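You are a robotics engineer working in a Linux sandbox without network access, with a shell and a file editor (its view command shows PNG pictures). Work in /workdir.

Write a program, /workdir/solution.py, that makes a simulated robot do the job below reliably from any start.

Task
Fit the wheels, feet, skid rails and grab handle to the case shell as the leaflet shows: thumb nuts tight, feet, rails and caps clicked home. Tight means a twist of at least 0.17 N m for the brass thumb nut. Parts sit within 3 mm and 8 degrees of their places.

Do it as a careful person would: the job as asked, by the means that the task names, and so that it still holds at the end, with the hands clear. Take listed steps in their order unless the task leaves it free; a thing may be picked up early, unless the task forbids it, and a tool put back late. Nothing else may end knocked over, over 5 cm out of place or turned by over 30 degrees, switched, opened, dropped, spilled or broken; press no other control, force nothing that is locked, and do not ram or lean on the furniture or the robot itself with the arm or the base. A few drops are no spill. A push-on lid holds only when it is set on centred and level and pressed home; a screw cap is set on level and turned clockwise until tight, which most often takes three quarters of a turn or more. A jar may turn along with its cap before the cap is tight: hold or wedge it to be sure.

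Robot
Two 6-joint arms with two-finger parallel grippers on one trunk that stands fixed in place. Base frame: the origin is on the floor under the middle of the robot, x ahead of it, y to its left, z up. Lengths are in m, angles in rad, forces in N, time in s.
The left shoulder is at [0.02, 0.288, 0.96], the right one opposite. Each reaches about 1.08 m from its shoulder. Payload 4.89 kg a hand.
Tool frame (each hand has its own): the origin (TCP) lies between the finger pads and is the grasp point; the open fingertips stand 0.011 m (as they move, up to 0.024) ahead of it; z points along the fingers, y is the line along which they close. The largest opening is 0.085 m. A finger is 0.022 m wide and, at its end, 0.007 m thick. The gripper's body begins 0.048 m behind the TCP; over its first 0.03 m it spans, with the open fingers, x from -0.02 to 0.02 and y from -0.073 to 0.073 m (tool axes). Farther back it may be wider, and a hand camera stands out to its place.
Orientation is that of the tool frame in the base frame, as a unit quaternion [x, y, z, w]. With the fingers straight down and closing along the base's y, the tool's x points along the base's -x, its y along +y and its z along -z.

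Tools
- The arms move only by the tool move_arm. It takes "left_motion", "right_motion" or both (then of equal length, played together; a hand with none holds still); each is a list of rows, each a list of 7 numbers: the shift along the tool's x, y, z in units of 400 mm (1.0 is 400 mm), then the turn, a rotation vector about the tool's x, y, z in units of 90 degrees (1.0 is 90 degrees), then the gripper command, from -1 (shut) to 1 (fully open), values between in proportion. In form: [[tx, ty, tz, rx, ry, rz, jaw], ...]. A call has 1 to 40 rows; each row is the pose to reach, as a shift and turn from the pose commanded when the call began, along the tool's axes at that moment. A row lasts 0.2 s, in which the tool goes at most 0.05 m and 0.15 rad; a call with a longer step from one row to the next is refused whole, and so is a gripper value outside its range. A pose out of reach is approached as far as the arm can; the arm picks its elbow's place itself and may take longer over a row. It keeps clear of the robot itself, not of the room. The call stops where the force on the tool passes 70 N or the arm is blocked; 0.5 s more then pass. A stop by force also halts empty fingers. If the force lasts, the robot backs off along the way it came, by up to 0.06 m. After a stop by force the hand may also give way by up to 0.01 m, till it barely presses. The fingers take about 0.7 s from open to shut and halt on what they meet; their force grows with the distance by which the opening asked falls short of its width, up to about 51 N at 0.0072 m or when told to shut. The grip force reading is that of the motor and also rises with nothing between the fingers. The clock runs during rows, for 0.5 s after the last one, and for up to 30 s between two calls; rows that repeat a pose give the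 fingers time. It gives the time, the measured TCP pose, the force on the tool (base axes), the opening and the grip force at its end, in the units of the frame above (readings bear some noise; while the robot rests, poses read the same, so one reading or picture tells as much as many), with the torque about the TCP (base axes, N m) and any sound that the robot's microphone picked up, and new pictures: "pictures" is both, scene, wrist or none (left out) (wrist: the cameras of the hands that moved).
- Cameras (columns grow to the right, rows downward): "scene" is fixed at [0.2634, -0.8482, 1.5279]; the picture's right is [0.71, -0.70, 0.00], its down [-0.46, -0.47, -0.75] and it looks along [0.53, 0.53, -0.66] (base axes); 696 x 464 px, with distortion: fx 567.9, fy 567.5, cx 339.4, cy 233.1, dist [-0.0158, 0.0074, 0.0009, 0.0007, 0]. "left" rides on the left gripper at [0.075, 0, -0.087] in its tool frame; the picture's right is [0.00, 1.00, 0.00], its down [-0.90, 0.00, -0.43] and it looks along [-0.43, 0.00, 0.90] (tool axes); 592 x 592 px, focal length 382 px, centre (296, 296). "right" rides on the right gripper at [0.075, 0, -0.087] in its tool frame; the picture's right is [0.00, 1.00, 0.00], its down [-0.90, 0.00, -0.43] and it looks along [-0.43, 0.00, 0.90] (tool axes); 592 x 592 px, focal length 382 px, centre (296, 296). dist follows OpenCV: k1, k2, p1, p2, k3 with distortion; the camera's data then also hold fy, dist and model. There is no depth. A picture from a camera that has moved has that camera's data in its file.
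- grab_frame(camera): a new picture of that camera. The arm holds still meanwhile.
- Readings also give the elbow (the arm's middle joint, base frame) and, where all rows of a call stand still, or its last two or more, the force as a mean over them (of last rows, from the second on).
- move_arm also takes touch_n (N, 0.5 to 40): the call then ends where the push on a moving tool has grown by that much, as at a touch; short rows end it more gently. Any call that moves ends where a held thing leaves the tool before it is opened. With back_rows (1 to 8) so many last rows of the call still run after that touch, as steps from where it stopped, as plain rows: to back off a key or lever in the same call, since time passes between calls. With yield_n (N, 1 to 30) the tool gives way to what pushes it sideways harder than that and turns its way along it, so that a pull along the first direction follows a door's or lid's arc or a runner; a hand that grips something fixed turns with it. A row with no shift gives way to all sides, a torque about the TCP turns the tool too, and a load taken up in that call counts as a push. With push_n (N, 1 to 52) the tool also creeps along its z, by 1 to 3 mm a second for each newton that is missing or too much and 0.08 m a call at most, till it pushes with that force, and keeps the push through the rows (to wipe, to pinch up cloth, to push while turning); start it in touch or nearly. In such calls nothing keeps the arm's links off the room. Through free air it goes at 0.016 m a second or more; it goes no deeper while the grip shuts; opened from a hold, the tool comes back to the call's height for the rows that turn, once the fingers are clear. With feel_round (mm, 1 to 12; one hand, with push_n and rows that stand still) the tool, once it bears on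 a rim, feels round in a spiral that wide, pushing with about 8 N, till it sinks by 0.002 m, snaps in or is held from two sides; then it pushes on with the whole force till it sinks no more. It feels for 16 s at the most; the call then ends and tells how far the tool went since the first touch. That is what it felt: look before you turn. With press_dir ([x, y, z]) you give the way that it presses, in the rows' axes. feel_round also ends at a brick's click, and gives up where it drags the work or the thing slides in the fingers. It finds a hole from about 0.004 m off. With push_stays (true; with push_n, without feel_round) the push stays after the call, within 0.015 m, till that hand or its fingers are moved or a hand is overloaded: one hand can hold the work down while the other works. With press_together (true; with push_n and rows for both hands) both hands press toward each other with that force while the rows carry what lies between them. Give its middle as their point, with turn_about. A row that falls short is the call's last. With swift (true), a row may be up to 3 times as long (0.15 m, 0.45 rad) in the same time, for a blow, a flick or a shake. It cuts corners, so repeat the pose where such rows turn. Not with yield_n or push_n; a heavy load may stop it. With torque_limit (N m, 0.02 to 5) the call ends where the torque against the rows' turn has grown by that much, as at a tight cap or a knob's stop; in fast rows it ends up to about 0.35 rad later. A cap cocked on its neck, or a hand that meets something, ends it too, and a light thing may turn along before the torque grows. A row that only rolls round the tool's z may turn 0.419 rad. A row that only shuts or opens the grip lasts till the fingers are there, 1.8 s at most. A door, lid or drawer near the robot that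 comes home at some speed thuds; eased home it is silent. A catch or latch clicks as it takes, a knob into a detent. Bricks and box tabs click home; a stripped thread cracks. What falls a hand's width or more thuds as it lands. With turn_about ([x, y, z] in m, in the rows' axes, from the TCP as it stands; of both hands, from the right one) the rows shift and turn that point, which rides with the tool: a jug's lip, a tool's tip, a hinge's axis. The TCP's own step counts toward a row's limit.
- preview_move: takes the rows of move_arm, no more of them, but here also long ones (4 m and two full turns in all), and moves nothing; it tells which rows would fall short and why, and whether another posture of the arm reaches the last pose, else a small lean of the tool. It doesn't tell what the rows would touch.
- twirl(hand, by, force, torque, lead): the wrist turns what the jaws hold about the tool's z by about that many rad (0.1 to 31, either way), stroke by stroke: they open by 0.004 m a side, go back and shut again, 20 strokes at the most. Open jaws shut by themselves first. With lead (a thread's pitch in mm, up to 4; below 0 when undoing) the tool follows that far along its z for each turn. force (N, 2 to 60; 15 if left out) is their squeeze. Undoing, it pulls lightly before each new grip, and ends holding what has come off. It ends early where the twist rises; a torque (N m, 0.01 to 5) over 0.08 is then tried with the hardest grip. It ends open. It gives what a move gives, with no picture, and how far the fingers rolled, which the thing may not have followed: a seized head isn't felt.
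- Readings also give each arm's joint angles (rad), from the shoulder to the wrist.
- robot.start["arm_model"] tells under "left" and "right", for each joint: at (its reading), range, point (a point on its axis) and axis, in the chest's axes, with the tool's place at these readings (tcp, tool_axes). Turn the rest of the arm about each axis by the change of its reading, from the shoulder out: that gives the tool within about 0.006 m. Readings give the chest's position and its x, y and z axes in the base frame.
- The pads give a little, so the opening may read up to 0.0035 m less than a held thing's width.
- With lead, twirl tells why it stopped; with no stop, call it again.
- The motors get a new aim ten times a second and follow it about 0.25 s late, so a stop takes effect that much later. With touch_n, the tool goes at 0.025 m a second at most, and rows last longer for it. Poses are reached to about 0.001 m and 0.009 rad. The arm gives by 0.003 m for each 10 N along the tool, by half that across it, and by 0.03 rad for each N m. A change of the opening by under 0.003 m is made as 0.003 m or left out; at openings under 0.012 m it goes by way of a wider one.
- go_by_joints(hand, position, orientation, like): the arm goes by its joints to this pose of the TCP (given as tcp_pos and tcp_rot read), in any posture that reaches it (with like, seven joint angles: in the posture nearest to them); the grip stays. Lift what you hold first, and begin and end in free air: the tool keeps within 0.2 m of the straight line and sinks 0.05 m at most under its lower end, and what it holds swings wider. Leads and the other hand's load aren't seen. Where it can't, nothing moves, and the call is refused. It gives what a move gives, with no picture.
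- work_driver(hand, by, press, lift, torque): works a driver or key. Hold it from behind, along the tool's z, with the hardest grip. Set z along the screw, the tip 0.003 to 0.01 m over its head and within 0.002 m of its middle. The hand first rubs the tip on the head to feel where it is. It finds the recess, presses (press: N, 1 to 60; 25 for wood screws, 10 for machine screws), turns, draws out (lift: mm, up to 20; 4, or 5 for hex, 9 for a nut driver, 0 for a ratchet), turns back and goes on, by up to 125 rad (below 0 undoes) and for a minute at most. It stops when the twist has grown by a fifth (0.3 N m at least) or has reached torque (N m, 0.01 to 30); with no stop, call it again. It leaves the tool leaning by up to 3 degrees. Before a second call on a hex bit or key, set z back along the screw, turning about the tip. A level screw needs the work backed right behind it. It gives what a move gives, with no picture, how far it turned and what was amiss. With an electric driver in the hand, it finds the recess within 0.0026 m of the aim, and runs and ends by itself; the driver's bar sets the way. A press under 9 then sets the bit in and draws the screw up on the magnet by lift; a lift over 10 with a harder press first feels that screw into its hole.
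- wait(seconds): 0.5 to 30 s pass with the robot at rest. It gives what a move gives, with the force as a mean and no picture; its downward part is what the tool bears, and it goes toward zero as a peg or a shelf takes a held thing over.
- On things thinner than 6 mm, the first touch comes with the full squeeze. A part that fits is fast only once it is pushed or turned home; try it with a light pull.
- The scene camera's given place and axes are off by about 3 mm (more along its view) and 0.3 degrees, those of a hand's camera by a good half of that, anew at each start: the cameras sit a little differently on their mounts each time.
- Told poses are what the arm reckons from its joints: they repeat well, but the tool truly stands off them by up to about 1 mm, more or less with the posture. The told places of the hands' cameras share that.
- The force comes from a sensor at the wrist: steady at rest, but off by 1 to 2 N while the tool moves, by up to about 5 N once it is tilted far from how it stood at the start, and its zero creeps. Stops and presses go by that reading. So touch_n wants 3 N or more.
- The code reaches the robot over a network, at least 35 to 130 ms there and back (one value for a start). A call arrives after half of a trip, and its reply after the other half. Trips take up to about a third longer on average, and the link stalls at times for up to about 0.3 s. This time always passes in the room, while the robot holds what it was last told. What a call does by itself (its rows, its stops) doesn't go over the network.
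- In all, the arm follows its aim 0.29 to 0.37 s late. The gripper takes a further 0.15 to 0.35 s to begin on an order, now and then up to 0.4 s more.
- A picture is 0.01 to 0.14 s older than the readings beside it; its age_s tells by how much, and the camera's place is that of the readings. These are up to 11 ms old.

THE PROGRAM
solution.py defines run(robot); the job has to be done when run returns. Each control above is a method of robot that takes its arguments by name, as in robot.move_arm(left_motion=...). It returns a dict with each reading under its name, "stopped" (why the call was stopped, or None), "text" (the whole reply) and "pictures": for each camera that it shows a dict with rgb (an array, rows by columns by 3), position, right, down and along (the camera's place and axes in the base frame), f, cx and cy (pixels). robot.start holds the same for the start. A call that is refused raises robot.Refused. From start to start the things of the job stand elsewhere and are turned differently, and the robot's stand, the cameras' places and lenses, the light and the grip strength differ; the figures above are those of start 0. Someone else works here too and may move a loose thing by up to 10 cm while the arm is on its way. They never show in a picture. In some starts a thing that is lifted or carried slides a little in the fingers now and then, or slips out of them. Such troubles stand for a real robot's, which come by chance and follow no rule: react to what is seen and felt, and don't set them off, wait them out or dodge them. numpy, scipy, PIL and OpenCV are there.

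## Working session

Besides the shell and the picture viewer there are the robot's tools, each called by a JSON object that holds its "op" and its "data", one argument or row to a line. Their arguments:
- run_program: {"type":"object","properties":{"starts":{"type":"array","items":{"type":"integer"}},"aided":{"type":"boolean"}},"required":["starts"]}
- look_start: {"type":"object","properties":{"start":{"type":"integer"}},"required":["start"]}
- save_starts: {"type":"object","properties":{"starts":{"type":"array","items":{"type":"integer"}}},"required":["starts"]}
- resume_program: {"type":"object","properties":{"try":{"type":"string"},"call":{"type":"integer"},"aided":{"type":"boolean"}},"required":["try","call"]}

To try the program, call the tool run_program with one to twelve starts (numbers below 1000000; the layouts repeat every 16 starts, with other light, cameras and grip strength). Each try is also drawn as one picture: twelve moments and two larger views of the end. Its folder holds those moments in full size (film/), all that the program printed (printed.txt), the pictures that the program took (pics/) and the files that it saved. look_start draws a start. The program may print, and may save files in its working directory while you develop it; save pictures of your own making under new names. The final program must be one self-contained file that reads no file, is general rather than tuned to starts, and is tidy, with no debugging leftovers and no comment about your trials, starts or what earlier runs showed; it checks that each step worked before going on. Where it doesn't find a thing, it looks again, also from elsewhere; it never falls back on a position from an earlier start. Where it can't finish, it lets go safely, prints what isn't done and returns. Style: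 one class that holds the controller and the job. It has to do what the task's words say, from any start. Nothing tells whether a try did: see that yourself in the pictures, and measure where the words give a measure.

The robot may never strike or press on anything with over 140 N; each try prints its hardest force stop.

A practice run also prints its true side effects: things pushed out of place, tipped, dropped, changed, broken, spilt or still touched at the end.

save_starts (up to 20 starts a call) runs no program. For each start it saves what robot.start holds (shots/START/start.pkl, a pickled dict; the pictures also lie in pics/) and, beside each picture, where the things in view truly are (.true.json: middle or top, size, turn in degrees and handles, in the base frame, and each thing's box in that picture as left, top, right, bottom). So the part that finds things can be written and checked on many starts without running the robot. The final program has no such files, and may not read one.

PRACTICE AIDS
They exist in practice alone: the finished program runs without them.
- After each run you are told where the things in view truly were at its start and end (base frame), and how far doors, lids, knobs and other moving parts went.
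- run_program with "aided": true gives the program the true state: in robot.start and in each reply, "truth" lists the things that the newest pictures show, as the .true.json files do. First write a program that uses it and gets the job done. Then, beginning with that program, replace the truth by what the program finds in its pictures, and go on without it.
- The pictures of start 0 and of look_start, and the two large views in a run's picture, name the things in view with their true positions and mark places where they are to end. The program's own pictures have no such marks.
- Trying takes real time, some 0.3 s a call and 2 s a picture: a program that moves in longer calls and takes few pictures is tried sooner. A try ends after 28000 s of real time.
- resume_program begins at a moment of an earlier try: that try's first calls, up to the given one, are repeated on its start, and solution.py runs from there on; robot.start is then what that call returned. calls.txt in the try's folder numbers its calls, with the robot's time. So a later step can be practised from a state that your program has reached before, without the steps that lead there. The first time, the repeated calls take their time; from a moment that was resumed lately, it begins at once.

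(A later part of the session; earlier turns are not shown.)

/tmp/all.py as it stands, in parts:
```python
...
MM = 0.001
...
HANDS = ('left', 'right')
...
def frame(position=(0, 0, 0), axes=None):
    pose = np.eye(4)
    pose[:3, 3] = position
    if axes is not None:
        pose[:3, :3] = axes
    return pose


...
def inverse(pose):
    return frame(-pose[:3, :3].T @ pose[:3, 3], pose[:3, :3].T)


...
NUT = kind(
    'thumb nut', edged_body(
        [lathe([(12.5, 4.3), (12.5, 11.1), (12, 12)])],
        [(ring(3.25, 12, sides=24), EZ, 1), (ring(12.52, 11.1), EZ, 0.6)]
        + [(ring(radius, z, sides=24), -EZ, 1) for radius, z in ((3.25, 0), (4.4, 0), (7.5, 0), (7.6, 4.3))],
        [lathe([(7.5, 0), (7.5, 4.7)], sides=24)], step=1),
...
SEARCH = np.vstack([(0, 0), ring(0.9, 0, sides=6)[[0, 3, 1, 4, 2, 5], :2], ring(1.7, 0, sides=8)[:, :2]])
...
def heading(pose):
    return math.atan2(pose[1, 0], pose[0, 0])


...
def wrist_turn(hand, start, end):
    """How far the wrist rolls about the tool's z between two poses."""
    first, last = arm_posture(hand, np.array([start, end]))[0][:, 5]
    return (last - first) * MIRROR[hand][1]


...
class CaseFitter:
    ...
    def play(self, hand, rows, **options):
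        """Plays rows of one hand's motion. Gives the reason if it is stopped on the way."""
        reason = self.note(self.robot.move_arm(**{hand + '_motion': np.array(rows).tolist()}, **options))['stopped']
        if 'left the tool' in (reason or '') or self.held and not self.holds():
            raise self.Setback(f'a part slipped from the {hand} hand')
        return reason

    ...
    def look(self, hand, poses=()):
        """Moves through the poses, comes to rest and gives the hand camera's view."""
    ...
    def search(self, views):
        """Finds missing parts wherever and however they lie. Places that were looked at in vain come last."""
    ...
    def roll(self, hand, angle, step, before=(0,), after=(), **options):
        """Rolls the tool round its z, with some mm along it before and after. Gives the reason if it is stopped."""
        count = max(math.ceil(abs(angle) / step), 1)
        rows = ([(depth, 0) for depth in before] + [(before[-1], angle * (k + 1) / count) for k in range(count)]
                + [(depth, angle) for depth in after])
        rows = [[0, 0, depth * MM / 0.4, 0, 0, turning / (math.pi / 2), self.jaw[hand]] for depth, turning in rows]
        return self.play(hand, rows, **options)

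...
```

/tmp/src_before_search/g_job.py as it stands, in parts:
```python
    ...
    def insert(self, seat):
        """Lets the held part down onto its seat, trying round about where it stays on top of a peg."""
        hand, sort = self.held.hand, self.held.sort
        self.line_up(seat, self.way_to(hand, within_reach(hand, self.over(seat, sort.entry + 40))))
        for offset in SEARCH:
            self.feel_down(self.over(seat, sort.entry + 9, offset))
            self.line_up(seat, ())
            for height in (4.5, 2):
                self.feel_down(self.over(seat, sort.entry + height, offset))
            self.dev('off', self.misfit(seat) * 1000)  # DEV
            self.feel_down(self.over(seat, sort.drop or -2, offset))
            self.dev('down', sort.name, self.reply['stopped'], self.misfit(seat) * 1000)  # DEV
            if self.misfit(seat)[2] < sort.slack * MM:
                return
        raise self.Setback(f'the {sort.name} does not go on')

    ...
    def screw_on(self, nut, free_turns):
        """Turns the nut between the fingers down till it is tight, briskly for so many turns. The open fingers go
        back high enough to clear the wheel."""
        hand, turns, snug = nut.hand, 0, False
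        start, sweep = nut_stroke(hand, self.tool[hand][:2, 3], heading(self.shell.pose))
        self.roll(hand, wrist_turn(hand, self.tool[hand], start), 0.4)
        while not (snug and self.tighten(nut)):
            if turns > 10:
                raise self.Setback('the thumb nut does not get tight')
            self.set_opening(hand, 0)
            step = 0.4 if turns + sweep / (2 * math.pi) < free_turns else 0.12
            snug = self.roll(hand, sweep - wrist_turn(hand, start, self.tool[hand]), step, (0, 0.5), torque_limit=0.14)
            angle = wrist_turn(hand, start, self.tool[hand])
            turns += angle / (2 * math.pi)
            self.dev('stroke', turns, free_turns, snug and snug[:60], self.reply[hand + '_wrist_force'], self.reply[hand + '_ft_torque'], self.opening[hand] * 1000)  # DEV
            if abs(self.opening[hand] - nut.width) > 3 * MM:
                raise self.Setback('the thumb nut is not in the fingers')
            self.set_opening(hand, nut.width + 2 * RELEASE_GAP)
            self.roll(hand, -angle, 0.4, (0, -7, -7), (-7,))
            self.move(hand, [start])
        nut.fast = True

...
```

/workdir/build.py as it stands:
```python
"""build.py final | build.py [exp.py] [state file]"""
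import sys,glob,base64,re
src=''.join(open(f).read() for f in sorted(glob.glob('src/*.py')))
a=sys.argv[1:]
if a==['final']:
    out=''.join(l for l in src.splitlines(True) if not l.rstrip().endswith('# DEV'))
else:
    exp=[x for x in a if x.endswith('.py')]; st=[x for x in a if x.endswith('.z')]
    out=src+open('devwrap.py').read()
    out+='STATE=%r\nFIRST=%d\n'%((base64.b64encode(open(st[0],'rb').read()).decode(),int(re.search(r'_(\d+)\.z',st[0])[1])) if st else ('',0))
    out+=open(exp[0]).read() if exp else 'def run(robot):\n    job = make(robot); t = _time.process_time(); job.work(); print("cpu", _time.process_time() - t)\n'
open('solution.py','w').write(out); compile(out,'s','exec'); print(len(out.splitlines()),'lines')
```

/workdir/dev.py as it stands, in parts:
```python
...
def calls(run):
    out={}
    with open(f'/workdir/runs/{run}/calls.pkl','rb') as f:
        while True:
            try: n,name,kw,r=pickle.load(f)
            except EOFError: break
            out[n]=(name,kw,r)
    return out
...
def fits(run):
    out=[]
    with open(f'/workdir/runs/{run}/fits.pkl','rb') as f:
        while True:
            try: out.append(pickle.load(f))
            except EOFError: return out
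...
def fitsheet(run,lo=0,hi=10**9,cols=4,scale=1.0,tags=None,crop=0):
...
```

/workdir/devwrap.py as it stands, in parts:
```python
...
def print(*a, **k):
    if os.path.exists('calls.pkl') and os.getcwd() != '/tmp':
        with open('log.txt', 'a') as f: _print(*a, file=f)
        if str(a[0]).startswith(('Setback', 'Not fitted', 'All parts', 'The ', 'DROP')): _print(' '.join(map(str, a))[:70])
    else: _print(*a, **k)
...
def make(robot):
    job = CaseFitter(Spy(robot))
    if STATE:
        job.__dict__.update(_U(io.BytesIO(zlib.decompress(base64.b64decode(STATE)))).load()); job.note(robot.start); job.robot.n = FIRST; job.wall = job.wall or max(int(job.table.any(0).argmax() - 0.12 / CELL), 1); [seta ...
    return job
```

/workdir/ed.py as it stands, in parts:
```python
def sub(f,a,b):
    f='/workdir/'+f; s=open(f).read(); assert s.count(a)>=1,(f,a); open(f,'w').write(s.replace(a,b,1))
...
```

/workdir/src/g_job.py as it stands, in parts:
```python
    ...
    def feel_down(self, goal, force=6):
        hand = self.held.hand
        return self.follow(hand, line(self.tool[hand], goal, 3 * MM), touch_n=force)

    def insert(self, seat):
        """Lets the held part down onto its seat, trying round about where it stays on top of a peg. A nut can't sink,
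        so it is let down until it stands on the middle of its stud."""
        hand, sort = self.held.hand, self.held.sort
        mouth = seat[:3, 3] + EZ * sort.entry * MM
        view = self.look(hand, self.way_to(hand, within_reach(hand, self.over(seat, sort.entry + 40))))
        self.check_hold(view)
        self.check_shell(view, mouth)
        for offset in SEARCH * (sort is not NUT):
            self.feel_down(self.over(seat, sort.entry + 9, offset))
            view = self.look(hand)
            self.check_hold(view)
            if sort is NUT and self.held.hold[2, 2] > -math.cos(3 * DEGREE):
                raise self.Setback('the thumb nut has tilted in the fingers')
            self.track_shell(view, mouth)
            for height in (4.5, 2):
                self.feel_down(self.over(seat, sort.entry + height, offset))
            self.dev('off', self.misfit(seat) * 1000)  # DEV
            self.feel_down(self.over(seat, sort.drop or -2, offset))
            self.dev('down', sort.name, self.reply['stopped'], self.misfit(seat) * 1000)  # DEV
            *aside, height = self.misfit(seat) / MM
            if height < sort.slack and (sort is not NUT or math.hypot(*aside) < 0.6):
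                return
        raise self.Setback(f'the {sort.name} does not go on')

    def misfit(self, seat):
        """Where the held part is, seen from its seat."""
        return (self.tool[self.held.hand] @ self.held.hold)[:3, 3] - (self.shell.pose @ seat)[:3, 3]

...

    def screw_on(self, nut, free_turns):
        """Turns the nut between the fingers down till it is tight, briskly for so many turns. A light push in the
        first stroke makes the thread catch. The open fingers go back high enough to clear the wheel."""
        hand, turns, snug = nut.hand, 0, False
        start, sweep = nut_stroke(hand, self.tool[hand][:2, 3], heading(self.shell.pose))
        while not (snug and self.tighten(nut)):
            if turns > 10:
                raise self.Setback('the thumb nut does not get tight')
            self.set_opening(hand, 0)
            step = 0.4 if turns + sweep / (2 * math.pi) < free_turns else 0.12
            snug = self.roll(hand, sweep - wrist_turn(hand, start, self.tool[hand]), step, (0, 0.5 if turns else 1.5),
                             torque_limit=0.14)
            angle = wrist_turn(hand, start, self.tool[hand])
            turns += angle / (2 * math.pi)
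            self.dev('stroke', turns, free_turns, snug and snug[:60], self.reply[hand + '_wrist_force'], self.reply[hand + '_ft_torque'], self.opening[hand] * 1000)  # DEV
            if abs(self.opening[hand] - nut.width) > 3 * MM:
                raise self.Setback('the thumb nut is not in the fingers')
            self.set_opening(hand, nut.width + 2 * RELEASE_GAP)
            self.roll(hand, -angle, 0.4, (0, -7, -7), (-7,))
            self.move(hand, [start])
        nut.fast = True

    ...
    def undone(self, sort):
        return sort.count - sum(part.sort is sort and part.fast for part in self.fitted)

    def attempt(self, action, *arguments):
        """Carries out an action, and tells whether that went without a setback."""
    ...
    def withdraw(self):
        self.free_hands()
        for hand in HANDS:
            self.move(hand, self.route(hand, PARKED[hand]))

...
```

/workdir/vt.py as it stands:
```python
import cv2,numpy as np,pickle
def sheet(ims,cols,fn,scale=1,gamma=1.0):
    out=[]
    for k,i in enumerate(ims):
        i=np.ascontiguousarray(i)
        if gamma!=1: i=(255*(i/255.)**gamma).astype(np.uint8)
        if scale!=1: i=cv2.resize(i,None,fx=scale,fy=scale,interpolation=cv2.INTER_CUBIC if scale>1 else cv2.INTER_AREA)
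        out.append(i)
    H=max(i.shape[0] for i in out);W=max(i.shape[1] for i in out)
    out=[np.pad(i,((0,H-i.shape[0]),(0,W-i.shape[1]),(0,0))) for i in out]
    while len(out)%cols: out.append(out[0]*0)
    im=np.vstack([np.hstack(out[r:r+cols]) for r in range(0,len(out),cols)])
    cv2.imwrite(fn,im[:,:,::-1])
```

```bash
cd /workdir && for r in 024_start48 031_start66 040_start73; do echo == $r; grep -B12 "not in the fingers" runs/$r/log.txt | cut -c1-200; done
cat > q.py <<'EOF'
import re,glob,numpy as np
rows=[]
for f in sorted(glob.glob('runs/0[2-4]*/log.txt')):
    L=open(f).read().splitlines()
    for i,l in enumerate(L):
        if 'down thumb nut' in l:
            m=re.findall(r'\[\s*(-?[\d.]+)\s+(-?[\d.]+)\s+(-?[\d.]+)\s*\]',l)
            if not m: continue
            nxt=[x for x in L[i+1:i+8] if 'move_arm' not in x]
            if not nxt or 'stroke' not in nxt[0]: continue
            st=[]
            for x in L[i+1:i+200]:
                if 'stroke' in x: st.append(x)
                elif 'Setback' in x or 'fitted' in x: end=x; break
            f1=re.search(r'\[(-?[\d.]+), (-?[\d.]+), (-?[\d.]+)\]',st[0])
            turns=float(st[-1].split('stroke')[1].split()[0])
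            a=[float(v) for v in m[-1]]
            rows.append((f[5:16],np.hypot(a[0],a[1]),a[2],float(f1[3]) if f1 else 0,turns,'LOST' if 'not in the f' in end else ''))
print(len(rows))
A=np.array([r[1:5] for r in rows]); ok=np.array([r[5]=='' and r[4]>3 for r in rows])
print('height',np.percentile(A[ok,1],[0,5,25,50,75,95,100]).round(2),'turns',np.percentile(A[ok,3],[0,5,25,50,75,95,100]).round(2))
for r in rows:
    if r[5] or r[4]>7.5 or r[2]>7.3: print(r[0],np.round(r[1:5],2),r[5])
print(np.corrcoef(A[ok].T).round(2))
EOF
python q.py
```

```text
== 024_start48
[192 601s] plan thumb nut right 0.001 lean 0.0
[195 611s] seen thumb nut e0.78 c0.96 [0.21 0.4  0.  ] [-0.   -0.    0.11] 
[196 614s] near thumb nut e0.89 c1.00 [ 0.12 -0.06 -0.  ] [0.   0.   0.01] 
[198 618s] gripped thumb nut e0.89 c0.99 [-0.33 -1.03 -0.21] [ 0.05  0.2  -0.11] open 24.9
[199 623s] in hand thumb nut e0.81 c0.98 [ 0.58 -0.12 -5.53] [-1.22 -5.43  0.02] open 24.3
[199 623s] shell shell e0.73 c0.99 [ 0.28 -1.03  0.  ] [-0.    0.   -0.23] 
[201 627s] in hand thumb nut e0.80 c0.98 [ 0.04 -0.15 -0.06] [-0.06 -0.17 -0.01] open 24.3
[201 627s] shell shell e0.93 c1.00 [-0.05 -0.16  0.  ] [0.   0.   0.35] 
[203 630s] off [-0.55  0.32  9.57]
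[204 631s] down thumb nut stopped in row 4 TOUCH [-0.34  0.28  5.46]
  [205] move_arm: stopped in row 8 (right hand): the held thing left the tool; the commanded pose is now the measured one
[206 636s] stroke 0.594 4.464 None [-0.7, -0.4, 2.2] [0.12, 0.06, 0.01] 0.0
Setback: the thumb nut is not in the fingers
== 031_start66
[185 565s] stroke 0.556 5.6 None [0.8, -1.6, 3.9] [0.0, 0.16, 0.01] 24.4
[188 574s] stroke 1.114 5.6 None [0.1, -1.5, 3.9] [0.02, 0.15, 0.03] 12.5
Setback the thumb nut is not in the fingers
== 040_start73
[278 1041s] near thumb nut e0.89 c1.00 [ 0.16 -0.33  0.  ] [ 0.   -0.    0.01] 
[279 1044s] down to grasp None 0.043
[280 1045s] gripped thumb nut e0.91 c0.98 [0.1  1.11 0.34] [-0.04  0.07 -0.25] open 24.3
[281 1051s] in hand thumb nut e0.92 c0.97 [0.34 0.59 0.5 ] [-0.1   0.12 -0.02] open 24.3
[281 1051s] shell shell e0.75 c0.97 [-0.53 -0.64  0.  ] [-0.    0.    0.01] 
[283 1055s] in hand thumb nut e0.92 c0.98 [ 0.37 -0.17 -0.01] [ 0.04  0.08 -0.01] open 24.3
[283 1055s] shell shell e0.86 c0.97 [0.34 0.24 0.  ] [-0.    0.   -0.01] 
[285 1058s] off [-0.75 -0.09  9.94]
[286 1059s] down thumb nut stopped in row 4 TOUCH [-0.1  -0.56  6.73]
[287 1062s] stroke 0.564 5.733 None [-1.4, -0.6, 4.2] [-0.01, -0.06, -0.01] 24.0
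[290 1070s] stroke 1.129 5.733 None [-1.0, 0.0, 2.1] [0.0, -0.14, 0.0] 24.9
[293 1077s] stroke 1.693 5.733 None [-1.0, -6.7, 10.8] [-0.2, 0.03, 0.04] 13.2
Setback: the thumb nut is not in the fingers
219
height [4.65 5.12 5.63 5.91 6.24 6.63 8.1 ] turns [5.94 5.98 6.   6.01 6.04 6.08 6.76]
024_start48 [0.44 5.46 2.2  0.59] LOST
029_start66 [0.94 6.63 0.6  1.11] LOST
034_start73 [ 0.6   7.71 -2.3   6.06] 
034_start80 [ 0.29  7.51 -1.9   6.28] 
035_start77 [0.22 8.1  1.5  6.02] 
040_start73 [0.57 6.73 4.2  1.69] LOST
[[ 1.    0.05 -0.08  0.1 ]
 [ 0.05  1.   -0.02  0.13]
 [-0.08 -0.02  1.   -0.23]
 [ 0.1   0.13 -0.23  1.  ]]
```

```bash
cd /workdir && cat > q.py <<'EOF'
from dev import *
for R,a,b in (('040_start73',283,294),('029_start66',180,189),('034_start73',180,188)):
    print(R)
    C=calls(R)
    for n in range(a,b):
        name,kw,r=C[n]; h='left' if 'left_motion' in kw else 'right'
        rows=np.array(kw[h+'_motion'])
        print(n,h,len(rows),(rows[-1,:3]*400).round(2),round(rows[-1,5]*90),rows[-1,6].round(2),{k:v for k,v in kw.items() if 'motion' not in k and k!='pictures'},(np.array(r[h+'_tcp_pos'])*1000).round(1),r[h+'_wrist_force'],r[h+'_ft_torque'],r[h+'_opening'],(r['stopped'] or '')[:30])
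EOF
python q.py; ls runs/040_start73/*.z runs/029_start66/*.z | tr '\n' ' '; head -20 runs/040_start73/log.txt | cut -c1-150
```

```text
040_start73
283 right 3 [0. 0. 0.] 0 -1.0 {} [ 733.7 -167.1  865.2] [-0.7, 0.0, 1.4] [-0.01, -0.1, 0.01] 0.0243 
284 right 2 [0.43 0.37 4.54] 0 -1.0 {'touch_n': 6} [ 733.9 -167.2  860.6] [0.0, 0.4, 1.0] [-0.07, 0.01, 0.0] 0.0243 
285 right 1 [0.47 0.62 2.43] 0 -1.0 {'touch_n': 6} [ 732.3 -167.2  858.6] [-0.1, -0.2, 1.0] [0.01, -0.01, 0.01] 0.0243 
286 right 4 [-0.53 -0.55 11.94] 0 -1.0 {'touch_n': 6} [ 733.1 -167.5  855.4] [-0.3, 0.3, 1.3] [-0.04, -0.03, 0.0] 0.024 stopped in row 4 (right hand):
287 right 11 [0.  0.  1.5] 203 -1.0 {'torque_limit': 0.14} [ 732.3 -167.5  855. ] [-1.4, -0.6, 4.2] [-0.01, -0.06, -0.01] 0.024 
288 right 13 [ 0.  0. -7.] -203 -0.29 {} [ 732.8 -166.9  861.4] [-0.5, 0.0, 1.1] [-0.01, -0.07, 0.0] 0.0297 
289 right 1 [ 0.23 -0.63  7.14] 0 -0.29 {} [ 733.5 -167.8  853.7] [0.0, 0.3, 2.3] [-0.06, 0.01, 0.0] 0.0297 
290 right 11 [0.  0.  0.5] 203 -1.0 {'torque_limit': 0.14} [ 733.4 -167.8  853.3] [-1.0, 0.0, 2.1] [0.0, -0.14, 0.0] 0.0249 
291 right 13 [ 0.  0. -7.] -203 -0.29 {} [ 733.1 -167.8  860.2] [-1.0, 0.1, 0.5] [-0.03, -0.13, 0.0] 0.0303 
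292 right 1 [-0.21  0.17  5.94] 0 -0.29 {} [ 733.4 -167.5  855.2] [-0.2, 0.2, 1.8] [-0.01, 0.0, 0.0] 0.0303 
293 right 11 [0.  0.  0.5] 203 -1.0 {'torque_limit': 0.14} [ 733.8 -169.6  859.5] [-1.0, -6.7, 10.8] [-0.2, 0.03, 0.04] 0.0132 
029_start66
180 right 3 [0. 0. 0.] 0 -1.0 {} [747.6 -73.7 865.7] [0.7, 0.1, 0.3] [-0.01, 0.1, 0.03] 0.0244 
181 right 2 [ 0.38 -0.28  5.03] 0 -1.0 {'touch_n': 6} [747.8 -74.7 860.1] [0.8, 0.1, 0.7] [-0.01, 0.13, 0.03] 0.0244 
182 right 1 [0.37 0.75 1.93] 0 -1.0 {'touch_n': 6} [747.5 -73.5 858.1] [1.1, 0.2, 0.2] [-0.04, 0.16, 0.02] 0.0244 
183 right 4 [ 0.35 -0.52 11.43] 0 -1.0 {'touch_n': 6} [746.4 -74.1 855.3] [0.9, 0.1, 0.3] [-0.02, 0.14, 0.01] 0.0244 stopped in row 4 (right hand):
184 right 9 [0. 0. 0.] -168 -1.0 {} [746.5 -73.9 855.3] [1.2, -0.3, 1.1] [0.04, 0.2, 0.03] 0.0244 
185 right 11 [0.  0.  0.5] 200 -1.0 {'torque_limit': 0.14} [746.4 -74.1 855.3] [0.8, 0.0, 0.6] [0.02, 0.09, 0.01] 0.0244 
186 right 13 [ 0.  0. -7.] -201 -0.29 {} [746.3 -73.9 862.1] [0.5, -0.4, 0.4] [0.04, 0.09, 0.01] 0.0299 
187 right 1 [0.13 0.25 7.84] 0 -0.29 {} [746.7 -74.5 854.9] [1.1, -0.7, 1.0] [-0.01, 0.15, 0.0] 0.0299 
188 right 11 [0.  0.  0.5] 201 -1.0 {'torque_limit': 0.14} [744.9 -73.3 854.4] [-5.1, 0.1, 3.6] [0.01, 0.25, 0.05] 0.012 
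034_start73
180 right 3 [0. 0. 0.] 0 -1.0 {} [667.4  69.5 864.9] [-0.5, 1.0, 0.9] [-0.15, -0.06, 0.02] 0.0243 
181 right 2 [-0.06  0.    4.21] 0 -1.0 {'touch_n': 6} [667.   69.4 860.4] [-0.7, 0.0, 1.4] [-0.01, -0.09, 0.01] 0.0243 
182 right 1 [0.39 0.05 2.21] 0 -1.0 {'touch_n': 6} [667.3  69.3 858.1] [-0.5, 0.3, 0.3] [-0.05, -0.05, 0.01] 0.0243 
183 right 4 [ 0.09 -0.28 11.4 ] 0 -1.0 {'touch_n': 6} [667.3  69.3 855.3] [-1.2, 1.3, 1.8] [-0.18, -0.14, 0.0] 0.0243 stopped in row 3 (right hand):
184 right 12 [0.  0.  1.5] 207 -1.0 {'torque_limit': 0.14} [667.5  69.  853.7] [0.0, 0.1, 1.4] [-0.13, 0.03, 0.02] 0.024 
185 right 14 [ 0.  0. -7.] -207 -0.29 {} [667.2  69.4 860.6] [-0.5, 0.7, 0.6] [-0.11, -0.06, 0.0] 0.0297 
186 right 1 [0.03 0.03 6.34] 0 -0.29 {} [667.3  69.2 854.2] [-0.7, 0.5, 1.4] [-0.08, -0.09, 0.02] 0.0297 
187 right 12 [0.  0.  0.5] 207 -1.0 {'torque_limit': 0.14} [667.3  68.9 853.7] [-0.2, 0.6, 0.9] [-0.09, -0.02, 0.02] 0.0243 
runs/029_start66/state_102.z runs/029_start66/state_115.z runs/029_start66/state_12.z runs/029_start66/state_172.z runs/029_start66/state_201.z runs/029_start66/state_224.z runs/029_start66/state_26.z runs/029_start66/state_292.z runs/029_start66/state_349.z runs/029_start66/state_400.z runs/029_start66/state_424.z runs/029_start66/state_45.z runs/029_start66/state_465.z runs/029_start66/state_487.z runs/029_start66/state_510.z runs/029_start66/state_527.z runs/029_start66/state_550.z runs/029_start66/state_572.z runs/029_start66/state_73.z runs/029_start66/state_88.z runs/040_start73/state_12.z runs/040_start73/state_131.z runs/040_start73/state_159.z runs/040_start73/state_173.z runs/040_start73/state_189.z runs/040_start73/state_216.z runs/040_start73/state_239.z runs/040_start73/state_25.z runs/040_start73/state_262.z runs/040_start73/state_276.z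 runs/040_start73/state_307.z runs/040_start73/state_328.z runs/040_start73/state_380.z runs/040_start73/state_432.z runs/040_start73/state_46.z runs/040_start73/state_485.z runs/040_start73/state_547.z runs/040_start73/state_578.z runs/040_start73/state_615.z runs/040_start73/state_642.z runs/040_start73/state_662.z runs/040_start73/state_683.z runs/040_start73/state_697.z runs/040_start73/state_723.z runs/040_start73/state_774.z [12 49s] mount [ 0.42 -0.48 -1.81  0.69 -0.02 -1.47 -0.95  0.47  0.26  0.48 -1.25 -3.38] per view [0.13 0.22 0.21 0.63 0.46 0.28]
[12 49s] missing []
    shell        0.85 up  1.00 [899.    3.6 785.6] 90.4
    wheel rack   0.00 up  1.00 [ 932.6 -283.1  746. ] 98.7
    keeper rack  0.00 up  1.00 [941.1 288.1 748.5] 92.3
    thumb nut    0.93 up  1.00 [ 683.4 -253.2  746. ] 0.1
    cap          0.93 up  1.00 [ 754.  -508.9  747.5] -0.3
    cap          0.92 up  1.00 [1027.3 -200.8  747.5] 0.8
    thumb nut    0.93 up  1.00 [ 735.8 -189.9  746. ] 0.1
    foot         0.92 up -0.06 [ 624.6 -135.   754.1] -14.4
    foot         0.93 up -0.06 [ 875.4 -446.   754.1] -152.4
    thumb nut    0.92 up  1.00 [ 722.3 -418.3  746. ] 1.8
    rail         0.87 up  1.00 [893.3 495.1 747.8] 146.5
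    rail         0.84 up  1.00 [734.9 196.3 747.8] 164.1
    wheel        0.82 up -0.00 [ 927.9 -239.1  780. ] 107.1
    keeper       0.85 up  1.00 [942.5 243.5 759.4] 92.5
    handle       0.81 up  1.00 [ 792.8 -324.6  756.8] 41.1
    wheel        0.84 up -0.00 [ 941.4 -328.2  780. ] -77.4
    thumb nut    0.90 up  1.00 [669.1 -34.7 746. ] 0.8
    keeper       0.86 up  1.00 [938.5 333.5 759.4] 92.5
```

```bash
cd /workdir && cat > xa.py <<'EOF'
def run(robot):
    J = make(robot); J.held = None
    hand = min(HANDS, key=lambda h: J.tool[h][2, 3]); J.jaw[hand] = -1.0
    def show(tag):
        r = J.reply
        nuts = [t for t in (r.get('truth') or []) if 'nut' in str(t)]
        print('The', tag, (J.tool[hand][:3, 3] * 1000).round(1), r[hand + '_wrist_force'], r[hand + '_ft_torque'], round(J.opening[hand] * 1000, 1))
    def dz(d, **k): J.play(hand, [[0, 0, d * MM / 0.4, 0, 0, 0, J.jaw[hand]]] * 4, **k)
    dz(0); show('rest')
    z0 = J.tool[hand][2, 3]
    for d in (-1.5, -1.5): dz(d); show('up before turning')
    dz(3); show('back')
    J.roll(hand, 1.0, 0.4, (0, 1.5), torque_limit=0.14); show('1 rad')
    for d in (-1.5, -1.5, -1.5): dz(d); show('up')
    dz(3); show('back')
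    J.roll(hand, 2.4, 0.4, (0, 1.5), torque_limit=0.14); show('3.4 rad')
    dz(0); show('rest')
    for d in (-1.5, -1.5, -1.5, -1.5): dz(d); show('up')
    dz(4.5, pictures='wrist'); show('back')
    print(J.reply.get('truth'))
EOF
python build.py xa.py
```

```text
2110 lines
```

{"op": "resume_program", "data": {
  "try": "040_start73",
  "call": 286,
  "aided": true
}}

```text
start 73: the program ran to its end; ended at 1083 s after 16 calls; force stops 0; side effects: tr nut3 is still touched; picture: runs/044_start73/film.png
truly, at the start (base frame, m): teal case shell middle [0.899, 0.003, 0.785], turned 90.0 degrees; black wheel housing middle [0.654, 0.118, 0.759], turned 9.0 degrees; orange case wheel middle [0.928, -0.239, 0.78], turned -171.0 degrees; grey axle keeper middle [0.939, 0.333, 0.759], turned -87.0 degrees; black wheel housing middle [0.714, 0.31, 0.759], turned 84.0 degrees; orange case wheel middle [0.942, -0.328, 0.78], turned -171.0 degrees; grey axle keeper middle [0.943, 0.243, 0.759], turned -87.0 degrees; black grab handle middle [0.793, -0.325, 0.757], turned 41.0 degrees; black case foot middle [0.625, -0.135, 0.754], turned 61.0 degrees; grey skid rail middle [0.736, 0.196, 0.748], turned 164.0 degrees; red handle cap middle [0.755, -0.508, 0.747], turned 137.0 degrees; black case foot middle [0.876, -0.446, 0.754], turned -152.0 degrees; grey skid rail middle [0.893, 0.493, 0.748], turned 147.0 degrees; red handle cap middle [1.028, -0.201, 0.747], turned 141.0 degrees; brass thumb nut middle [0.67, -0.035, 0.746], turned -84.0 degrees; brass thumb nut middle [0.737, -0.19, 0.746], turned -159.0 degrees
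truly, at the end (base frame, m): teal case shell middle [0.772, -0.015, 0.785], turned 106.0 degrees; black wheel housing middle [0.781, -0.152, 0.799], turned -74.0 degrees; orange case wheel middle [0.781, -0.153, 0.814], turned -164.0 degrees; grey axle keeper middle [0.707, 0.107, 0.821], turned -74.0 degrees; black wheel housing middle [0.708, 0.107, 0.799], turned 106.0 degrees; orange case wheel middle [0.709, 0.107, 0.814], turned 16.0 degrees; grey axle keeper middle [0.782, -0.152, 0.821], turned -74.0 degrees; black grab handle middle [0.793, -0.325, 0.757], turned 41.0 degrees; black case foot middle [0.625, -0.135, 0.754], turned 61.0 degrees; grey skid rail middle [0.728, 0.319, 0.748], turned 90.0 degrees; red handle cap middle [0.755, -0.508, 0.747], turned 137.0 degrees; black case foot middle [0.876, -0.446, 0.754], turned -152.0 degrees; grey skid rail middle [0.893, 0.493, 0.748], turned 147.0 degrees; red handle cap middle [1.028, -0.201, 0.747], turned 141.0 degrees; brass thumb nut middle [0.696, -0.576, 0.746], turned -138.0 degrees; brass thumb nut middle [0.824, -0.576, 0.746], turned 168.0 degrees
```

{"op": "resume_program", "data": {
  "try": "034_start73",
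  "call": 183,
  "aided": true
}}

```text
start 73: the program ran to its end; ended at 668 s after 16 calls; force stops 0; side effects: tr nut2 is still touched; picture: runs/045_start73/film.png
truly, at the start (base frame, m): teal case shell middle [0.899, 0.003, 0.785], turned 90.0 degrees; black wheel housing middle [0.654, 0.118, 0.759], turned 9.0 degrees; orange case wheel middle [0.928, -0.239, 0.78], turned -171.0 degrees; grey axle keeper middle [0.939, 0.333, 0.759], turned -87.0 degrees; black wheel housing middle [0.714, 0.31, 0.759], turned 84.0 degrees; orange case wheel middle [0.942, -0.328, 0.78], turned -171.0 degrees; grey axle keeper middle [0.943, 0.243, 0.759], turned -87.0 degrees; black grab handle middle [0.793, -0.325, 0.757], turned 41.0 degrees; black case foot middle [0.625, -0.135, 0.754], turned 61.0 degrees; grey skid rail middle [0.736, 0.196, 0.748], turned 164.0 degrees; red handle cap middle [0.755, -0.508, 0.747], turned 137.0 degrees; black case foot middle [0.876, -0.446, 0.754], turned -152.0 degrees; grey skid rail middle [0.893, 0.493, 0.748], turned 147.0 degrees; red handle cap middle [1.028, -0.201, 0.747], turned 141.0 degrees; brass thumb nut middle [0.67, -0.035, 0.746], turned -84.0 degrees; brass thumb nut middle [0.737, -0.19, 0.746], turned -159.0 degrees
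truly, at the end (base frame, m): teal case shell middle [0.785, -0.033, 0.785], turned 108.0 degrees; black wheel housing middle [0.801, -0.17, 0.799], turned -72.0 degrees; orange case wheel middle [0.717, 0.086, 0.814], turned -162.0 degrees; grey axle keeper middle [0.716, 0.086, 0.821], turned -71.0 degrees; black wheel housing middle [0.717, 0.087, 0.799], turned 108.0 degrees; orange case wheel middle [0.801, -0.171, 0.814], turned -162.0 degrees; grey axle keeper middle [0.8, -0.17, 0.821], turned -72.0 degrees; black grab handle middle [0.793, -0.325, 0.757], turned 41.0 degrees; black case foot middle [0.625, -0.135, 0.754], turned 61.0 degrees; grey skid rail middle [0.729, 0.303, 0.748], turned 90.0 degrees; red handle cap middle [0.755, -0.508, 0.747], turned 137.0 degrees; black case foot middle [0.876, -0.446, 0.754], turned -152.0 degrees; grey skid rail middle [0.893, 0.493, 0.748], turned 147.0 degrees; red handle cap middle [1.028, -0.201, 0.747], turned 141.0 degrees; brass thumb nut middle [0.824, -0.576, 0.746], turned -117.0 degrees; brass thumb nut middle [0.696, -0.576, 0.746], turned 170.0 degrees
```

```bash
cd /workdir && cp final_043.py solution.py; cut -c1-200 runs/044_start73/log.txt | grep "^The"; echo; cut -c1-200 runs/045_start73/log.txt | grep "^The"; tail -1 runs/044_start73/log.txt | cut -c1-1500
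```

```text
The rest [ 733.2 -167.4  855.7] [0.1, 0.0, 0.9] [0.0, 0.03, -0.01] 24.0
The up before turning [ 732.8 -166.6  857.3] [-0.6, -0.3, -0.1] [0.04, -0.08, 0.0] 24.0
The up before turning [ 732.9 -166.9  858.3] [-0.8, -0.1, 0.4] [0.01, -0.11, 0.0] 24.0
The back [ 732.9 -166.7  855.7] [0.2, -0.3, 0.6] [0.02, 0.02, 0.01] 24.0
The 1 rad [ 733.2 -167.   854.9] [1.0, 1.2, 4.0] [0.01, 0.03, 0.0] 24.0
The up [ 732.9 -167.6  855.8] [0.3, -0.4, 0.5] [0.06, 0.06, 0.0] 24.0
The up [ 733.2 -167.2  856.7] [0.2, -0.4, 0.5] [0.05, 0.03, 0.0] 24.0
The up [ 732.9 -167.4  858.7] [-0.5, -0.4, 1.0] [0.06, -0.06, 0.0] 24.0
The back [ 733.  -167.4  855.4] [-0.2, 0.4, 1.7] [-0.08, -0.03, 0.0] 24.0
The 3.4 rad [ 732.5 -167.9  855. ] [-0.9, 0.0, 3.7] [-0.13, -0.04, 0.01] 24.0
The rest [ 732.5 -167.9  855. ] [-0.9, 0.0, 3.8] [-0.1, -0.05, 0.01] 24.0
The up [ 732.9 -167.3  855.8] [0.2, 0.5, 0.0] [-0.08, 0.04, 0.0] 24.0
The up [ 732.9 -167.3  856.6] [-0.5, -0.5, 0.2] [0.05, -0.07, 0.01] 24.0
The up [ 732.9 -167.3  858.8] [0.5, 0.9, 0.2] [-0.14, 0.09, -0.01] 24.0
The up [ 733.1 -167.3  860.2] [-0.2, -0.8, 0.3] [0.09, -0.02, 0.0] 24.0
The back [ 732.9 -167.3  855.6] [-0.8, 0.1, 0.9] [-0.02, -0.1, 0.0] 24.0

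The rest [667.2  69.2 855.3] [-1.0, 1.2, 1.0] [-0.15, -0.15, 0.01] 24.3
The up before turning [667.2  69.2 855.3] [-1.0, 1.4, -1.8] [-0.17, -0.15, 0.0] 24.3
The up before turning [667.3  69.3 857.9] [-0.1, 0.5, 0.8] [-0.09, -0.01, 0.01] 24.3
The back [667.5  69.3 855.3] [0.0, 0.4, 0.6] [-0.05, 0.01, 0.01] 24.3
The 1 rad [667.3  69.1 855.1] [0.0, 0.8, 4.8] [-0.15, 0.05, 0.03] 24.3
The up [667.3  69.1 855.1] [0.4, 1.2, 2.0] [-0.17, 0.05, -0.01] 24.3
The up [667.3  69.1 855.1] [0.2, 0.9, -3.8] [-0.12, 0.06, 0.0] 24.3
The up [667.4  68.8 856. ] [0.9, -0.5, -4.5] [0.0, 0.05, -0.03] 24.3
The back [667.3  69.3 854.9] [-0.8, 0.1, -0.3] [0.0, -0.02, 0.01] 24.3
The 3.4 rad [667.3  69.3 854.2] [-0.7, 0.5, 1.0] [-0.16, -0.15, -0.01] 24.0
The rest [667.3  69.3 854.2] [-0.3, 0.3, 0.5] [-0.13, -0.14, -0.02] 24.0
The up [667.3  69.3 854.2] [-0.6, 0.0, -1.9] [-0.07, -0.14, -0.01] 24.0
The up [667.6  68.8 855.2] [-0.2, -1.4, -5.4] [0.01, -0.14, -0.02] 24.0
The up [668.   68.7 856.2] [0.3, -0.3, -5.7] [-0.07, -0.1, -0.01] 24.0
The up [667.7  69.4 858. ] [-1.0, -0.2, -5.8] [0.12, -0.13, -0.02] 24.0
The back [667.1  70.2 854.2] [-2.5, 2.6, -3.5] [-0.23, -0.13, -0.02] 24.0
[{'name': 'teal case shell', 'centre': [0.772, -0.015, 0.785], 'size': [0.34, 0.204, 0.091], 'yaw': 106.0, 'tilt': 0, 'foot_top_z': [0.74, 0.83]}, {'name': 'black wheel housing', 'centre': [0.781, -0.152, 0.799], 'size': [0.04, 0.132, 0.039], 'yaw': -74.0, 'tilt': 0, 'foot_top_z': [0.78, 0.819]}, {'name': 'orange case wheel', 'centre': [0.781, -0.153, 0.814], 'size': [0.064, 0.064, 0.038], 'yaw': -164.0, 'tilt': 90, 'foot_top_z': [0.776, 0.851]}, {'name': 'grey axle keeper', 'centre': [0.707, 0.107, 0.821], 'size': [0.04, 0.132, 0.005], 'yaw': -74.0, 'tilt': 0, 'foot_top_z': [0.819, 0.824]}, {'name': 'black wheel housing',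 'centre': [0.708, 0.107, 0.799], 'size': [0.04, 0.132, 0.039], 'yaw': 106.0, 'tilt': 0, 'foot_top_z': [0.78, 0.819]}, {'name': 'orange case wheel', 'centre': [0.709, 0.107, 0.814], 'size': [0.064, 0.064, 0.038], 'yaw': 16.0, 'tilt': 90, 'foot_top_z': [0.776, 0.851]}, {'name': 'grey axle keeper', 'centre': [0.782, -0.152, 0.821], 'size': [0.04, 0.132, 0.005], 'yaw': -74.0, 'tilt': 0, 'foot_top_z': [0.819, 0.824]}, {'name': 'black grab handle', 'centre': [0.793, -0.325, 0.757], 'size': [0.134, 0.024, 0.034], 'yaw': 41.0, 'tilt': 0, 'foot_top_z': [0.74, 0.774]}, {'name': 'black case foot', 'centre': [0.625, -0.135, 0.754], 'size': [0.03, 0.03, 0.066], 'yaw': 61.0, 'tilt': 93, 'foot_top_z': [0.735, 0.773]}, {'name': 'grey skid rail', 'centre': [0.728, 0.319, 0.748], 'size': [0.016, 0.12, 0.016], 'yaw': 90.0, 'tilt': 0, 'foot_top_z': [0.74, 0.756]}, {'name': 're
```

```bash
cd /workdir && mkdir -p bak_043 && cp src/*.py bak_043/ && cat ed.py && cat > e.py <<'EOF'
from ed import *
G='src/g_job.py'
sub(G,'''        """Lets the held part down onto its seat, trying round about where it stays on top of a peg. A nut can't sink,
        so it is let down until it stands on the middle of its stud."""''','''        """Lets the held part down onto its seat, trying round about where it stays on top of a peg or where a nut's
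        thread doesn't catch."""''')
sub(G,'''        for offset in SEARCH * (sort is not NUT):
            self.feel_down(self.over(seat, sort.entry + 9, offset))
            view = self.look(hand)
''','''        for offset in SEARCH:
            self.feel_down(self.over(seat, sort.entry + 9, offset))
            view = self.look(hand)
            unloaded = self.reply[hand + '_wrist_force'][2]
''')
sub(G,'''            *aside, height = self.misfit(seat) / MM
            if height < sort.slack and (sort is not NUT or math.hypot(*aside) < 0.6):
''','''            if self.misfit(seat)[2] < sort.slack * MM and (sort is not NUT or self.start_thread(hand, unloaded)):
''')
sub(G,'''    def screw_on(self, nut, free_turns):
        """Turns the nut between the fingers down till it is tight, briskly for so many turns. A light push in the
        first stroke makes the thread catch. The open fingers go back high enough to clear the wheel."""
''','''    def start_thread(self, hand, unloaded):
        """Gives the held nut half a turn under a light push, and tells from the force of a light pull whether the
        thread has caught. If not, the nut is turned back."""
        before = self.tool[hand]
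        self.roll(hand, math.pi, 0.4, (0, 1.5), (-2.5, -2.5, -2.5, -2.5), torque_limit=0.14)
        caught = self.reply[hand + '_wrist_force'][2] < unloaded - 2.3
        self.dev('thread', caught, self.reply[hand + '_wrist_force'][2] - unloaded, self.reply['stopped'], (self.tool[hand] - before)[:3, 3] * 1000)  # DEV
        self.roll(hand, 0 if caught else -wrist_turn(hand, before, self.tool[hand]), 0.4, after=(2.5 * caught,))
        return caught

    def screw_on(self, nut, free_turns):
        """Turns the nut between the fingers down till it is tight, briskly for so many turns. The open fingers go back
        high enough to clear the wheel."""
''')
sub(G,'''            snug = self.roll(hand, sweep - wrist_turn(hand, start, self.tool[hand]), step, (0, 0.5 if turns else 1.5),
                             torque_limit=0.14)
''','''            snug = self.roll(hand, sweep - wrist_turn(hand, start, self.tool[hand]), step, (0, 0.5), torque_limit=0.14)
''')
EOF
python e.py && cat > xb.py <<'EOF'
PATIENCE = 8
def run(robot):
    J = make(robot)
    over = J.over; bias = [np.zeros(2)]
    J.over = lambda seat, height, offset=(0, 0): over(seat, height, np.array(offset) + bias[0])
    for b in ((0, 0), (1.6, 0.6), (-0.9, -1.3)):
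        bias[0] = np.array(b)
        n = J.undone(NUT)
        if not n: break
        for _ in range(4):
            J.attempt(J.advance, NUT)
            if J.undone(NUT) < n: break
    J.withdraw()
EOF
python build.py xb.py runs/040_start73/state_276.z; grep -n "=====" runs/040_start73/log.txt | head -20
```

```text
def sub(f,a,b):
    f='/workdir/'+f; s=open(f).read(); assert s.count(a)>=1,(f,a); open(f,'w').write(s.replace(a,b,1))
def between(f,a,b,new):
    f='/workdir/'+f; s=open(f).read(); i=s.index(a); j=s.index(b,i+1) if b else len(s); open(f,'w').write(s[:i]+new+s[j:])
def add(f,new): open('/workdir/'+f,'a').write(new)
2112 lines
23:[12 49s] ===== survey
37:[25 98s] ===== housing
55:[46 153s] ===== housing
133:[131 479s] ===== survey
156:[159 594s] ===== wheel
170:[173 626s] ===== wheel
184:[189 672s] ===== keeper
217:[216 775s] ===== survey
248:[239 881s] ===== survey
279:[262 986s] ===== survey
293:[276 1034s] ===== keeper
331:[307 1130s] ===== survey
361:[328 1224s] ===== survey
389:[380 1388s] ===== thumb nut
419:[432 1522s] ===== thumb nut
449:[485 1667s] ===== thumb nut
486:[547 1817s] ===== thumb nut
511:[578 1893s] ===== foot
543:[615 2004s] ===== foot
586:[642 2102s] ===== survey
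```

{"op": "resume_program", "data": {
  "try": "040_start73",
  "call": 276
}}

```text
start 73: the program crashed; ended at 1188 s after 59 calls; force stops 0; side effects: none; picture: runs/046_start73/film.png
truly, at the start (base frame, m): teal case shell middle [0.899, 0.003, 0.785], turned 90.0 degrees; black wheel housing middle [0.654, 0.118, 0.759], turned 9.0 degrees; orange case wheel middle [0.928, -0.239, 0.78], turned -171.0 degrees; grey axle keeper middle [0.939, 0.333, 0.759], turned -87.0 degrees; black wheel housing middle [0.714, 0.31, 0.759], turned 84.0 degrees; orange case wheel middle [0.942, -0.328, 0.78], turned -171.0 degrees; grey axle keeper middle [0.943, 0.243, 0.759], turned -87.0 degrees; black grab handle middle [0.793, -0.325, 0.757], turned 41.0 degrees; black case foot middle [0.625, -0.135, 0.754], turned 61.0 degrees; grey skid rail middle [0.736, 0.196, 0.748], turned 164.0 degrees; red handle cap middle [0.755, -0.508, 0.747], turned 137.0 degrees; black case foot middle [0.876, -0.446, 0.754], turned -152.0 degrees; grey skid rail middle [0.893, 0.493, 0.748], turned 147.0 degrees; red handle cap middle [1.028, -0.201, 0.747], turned 141.0 degrees; brass thumb nut middle [0.67, -0.035, 0.746], turned -84.0 degrees; brass thumb nut middle [0.737, -0.19, 0.746], turned -159.0 degrees
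truly, at the end (base frame, m): teal case shell middle [0.77, -0.019, 0.785], turned 106.0 degrees; black wheel housing middle [0.779, -0.156, 0.799], turned -74.0 degrees; orange case wheel middle [0.78, -0.156, 0.814], turned -164.0 degrees; grey axle keeper middle [0.706, 0.103, 0.821], turned -74.0 degrees; black wheel housing middle [0.708, 0.103, 0.799], turned 106.0 degrees; orange case wheel middle [0.708, 0.103, 0.814], turned 16.0 degrees; grey axle keeper middle [0.779, -0.156, 0.821], turned -74.0 degrees; black grab handle middle [0.793, -0.325, 0.757], turned 41.0 degrees; black case foot middle [0.625, -0.135, 0.754], turned 61.0 degrees; grey skid rail middle [0.728, 0.319, 0.748], turned 90.0 degrees; red handle cap middle [0.755, -0.508, 0.747], turned 137.0 degrees; black case foot middle [0.876, -0.446, 0.754], turned -152.0 degrees; grey skid rail middle [0.893, 0.493, 0.748], turned 147.0 degrees; red handle cap middle [1.028, -0.201, 0.747], turned 141.0 degrees; brass thumb nut middle [0.696, -0.576, 0.746], turned -138.0 degrees; brass thumb nut middle [0.824, -0.576, 0.746], turned 168.0 degrees
Traceback (most recent call last):
  File "solution.py", line 2110, in run
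    J.attempt(J.advance, NUT)
    ~~~~~~~~~^^^^^^^^^^^^^^^^
  File "solution.py", line 1980, in attempt
    action(*arguments)
    ~~~~~~^^^^^^^^^^^^
  File "solution.py", line 1957, in advance
    if not (astray and self.bring_on(astray) or len(astray) < len(parts) and self.bring_on(parts)):
                                                                             ~~~~~~~~~~~~~^^^^^^^
  File "solution.py", line 1933, in bring_on
    self.fit(plan)
    ~~~~~~~~^^^^^^
  File "solution.py", line 1925, in fit
    self.finish(part, self.look(part.hand))
    ~~~~~~~~~~~^^^^^^^^^^^^^^^^^^^^^^^^^^^^
  File "solution.py", line 1909, in finish
    self.dev_save(part.sort.name)  # DEV
    ~~~~~~~~~~~~~^^^^^^^^^^^^^^^^
  File "solution.py", line 2090, in _dev_save
    b = io.BytesIO(); _P(b).dump({k: v for k, v in self.__dict__.items() if k not in ('robot', 'reply', 'last_fit', 'last_guesses', 'candidates', 'views', 'view', 'survey', 'free_hands', 'free_seats', 'undone', 'patience', 'insert', 'bring_on')})
                      ~~~~~~~~~~^^^^^^^^^^^^^^^^^^^^^^^^^^^^^^^^^^^^^^^^^^^^^^^^^^^^^^^^^^^^^^^^^^^^^^^^^^^^^^^^^^^^^^^^^^^^^^^^^^^^^^^^^^^^^^^^^^^^^^^^^^^^^^^^^^^^^^^^^^^^^^^^^^^^^^^^^^^^^^^^^^^^^^^^^^^^^^^^^^^^^^^^^^^^^^^^^^^^^^^^^^^^^^^^^^^^^^
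AttributeError: Can't get local object 'run.<locals>.<lambda>'
```

```bash
cd /workdir && cp final_043.py solution.py; cut -c1-170 runs/046_start73/log.txt | grep -v "move_arm\|twist"
```

```text
[276 0s] plan thumb nut right 0.0 lean 0.0
[277 1039s] seen thumb nut e0.78 c0.96 [0.77 0.16 0.  ] [ 0.   -0.   -0.05] 
[278 1042s] near thumb nut e0.88 c1.00 [ 0.2  -0.37  0.  ] [-0. -0. -0.] 
[279 1044s] down to grasp None -0.057
[280 1046s] gripped thumb nut e0.90 c0.99 [-0.16  0.37  0.5 ] [-0.02 -0.09  0.07] open 24.3
[281 1051s] in hand thumb nut e0.88 c0.99 [0.24 0.58 0.48] [ 0.32 -0.14  0.  ] open 24.3
[281 1051s] shell shell e0.74 c0.94 [-0.45 -0.7   0.  ] [-0.    0.    0.01] 
[283 1056s] in hand thumb nut e0.90 c0.99 [0.07 0.22 0.08] [-0.04  0.1   0.  ] open 24.3
[283 1056s] shell shell e0.85 c0.97 [ 0.27 -0.05  0.  ] [-0.  0. -0.] 
[285 1058s] off [-0.8  -0.13  9.46]
[286 1059s] down thumb nut stopped in row 3 TOUCH [0.43 0.42 7.06]
[287 1063s] thread False -0.7 None [-0.8 -0.5  2.5]
[290 1068s] in hand thumb nut e0.87 c0.92 [2.37 2.98 0.69] [-1.86  2.02 -0.01] open 24.0
[290 1068s] shell shell e0.85 c0.99 [-0.56 -0.29  0.  ] [-0.    0.   -0.19] 
[292 1070s] off [ 1.28  0.25 10.27]
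[293 1072s] down thumb nut stopped in row 3 TOUCH [0.38 0.05 6.27]
[294 1075s] thread True -6.3 None [0.1 0.4 0.3]
[296 1078s] stroke 0.565 4.504 None [1.6, -3.4, 0.8] [-0.27, -0.34, 0.02] 23.7
[299 1086s] stroke 1.128 4.504 None [-6.6, -1.2, 3.8] [0.07, 0.01, 0.02] 24.0
[302 1095s] stroke 1.693 4.504 None [1.8, 1.8, 0.9] [0.04, -0.05, 0.02] 24.9
[305 1104s] stroke 2.257 4.504 None [0.4, -0.3, 0.8] [0.05, 0.08, 0.02] 24.9
[308 1112s] stroke 2.822 4.504 None [-2.1, -3.0, 1.4] [0.12, 0.05, 0.03] 23.7
[311 1119s] stroke 3.387 4.504 None [-1.3, 2.9, 2.6] [-0.08, 0.05, 0.03] 24.9
[314 1127s] stroke 3.951 4.504 None [3.5, 2.2, 1.0] [0.07, 0.1, 0.03] 24.9
[317 1139s] stroke 4.515 4.504 None [-0.1, -0.3, 1.1] [0.04, -0.03, 0.0] 24.0
[320 1151s] stroke 5.079 4.504 None [-2.6, 1.5, 1.3] [0.03, -0.07, 0.02] 24.9
[323 1163s] stroke 5.644 4.504 None [0.3, -0.4, 1.5] [0.0, 0.0, 0.0] 24.3
[326 1174s] stroke 6.145 4.504 stopped in row 30 (right hand): the torque grew by the amoun [0.9, -0.8, 1.2] [0.13, 0.16, -0.1] 24.0
[335 1188s] shell shell e0.78 c0.98 [-0.47 -3.72 -0.  ] [ 0.    0.   -0.28] 
[335 1188s] fitted thumb nut e0.81 c0.99 [-0.74 -0.57 -0.04] [-0.15 -0.3  -0.06] 
```

```bash
cd /workdir && cat > q.py <<'EOF'
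from dev import *
R='046_start73'
fitsheet(R,280,291,cols=4,scale=1.6,tags=('gripped','in hand'),crop=250)
C=calls(R)
for n,tag,name,h,W,pose,start,cam in fits(R):
    if tag in ('gripped','in hand'):
        r=C[n][2]; tool=frame(r[h+'_tcp_pos'],Rotation.from_quat(r[h+'_tcp_rot']).as_matrix()); H=inverse(tool)@pose
        print(n,tag,H[:3,3]*1000,H[:3,2],math.degrees(heading(tool)))
EOF
python q.py
```

```text
280 gripped [ 0.06  0.35 25.2 ] [ 0.  0. -1.] 166.67407274505794
281 in hand [-0.57  0.57 24.72] [ 0.01 -0.   -1.  ] -131.9942917170581
283 in hand [-0.77  0.67 24.64] [ 0.01 -0.   -1.  ] -132.45972412571894
290 in hand [-4.28  0.93 23.92] [-0.04 -0.01 -1.  ] -131.99392584634072
```

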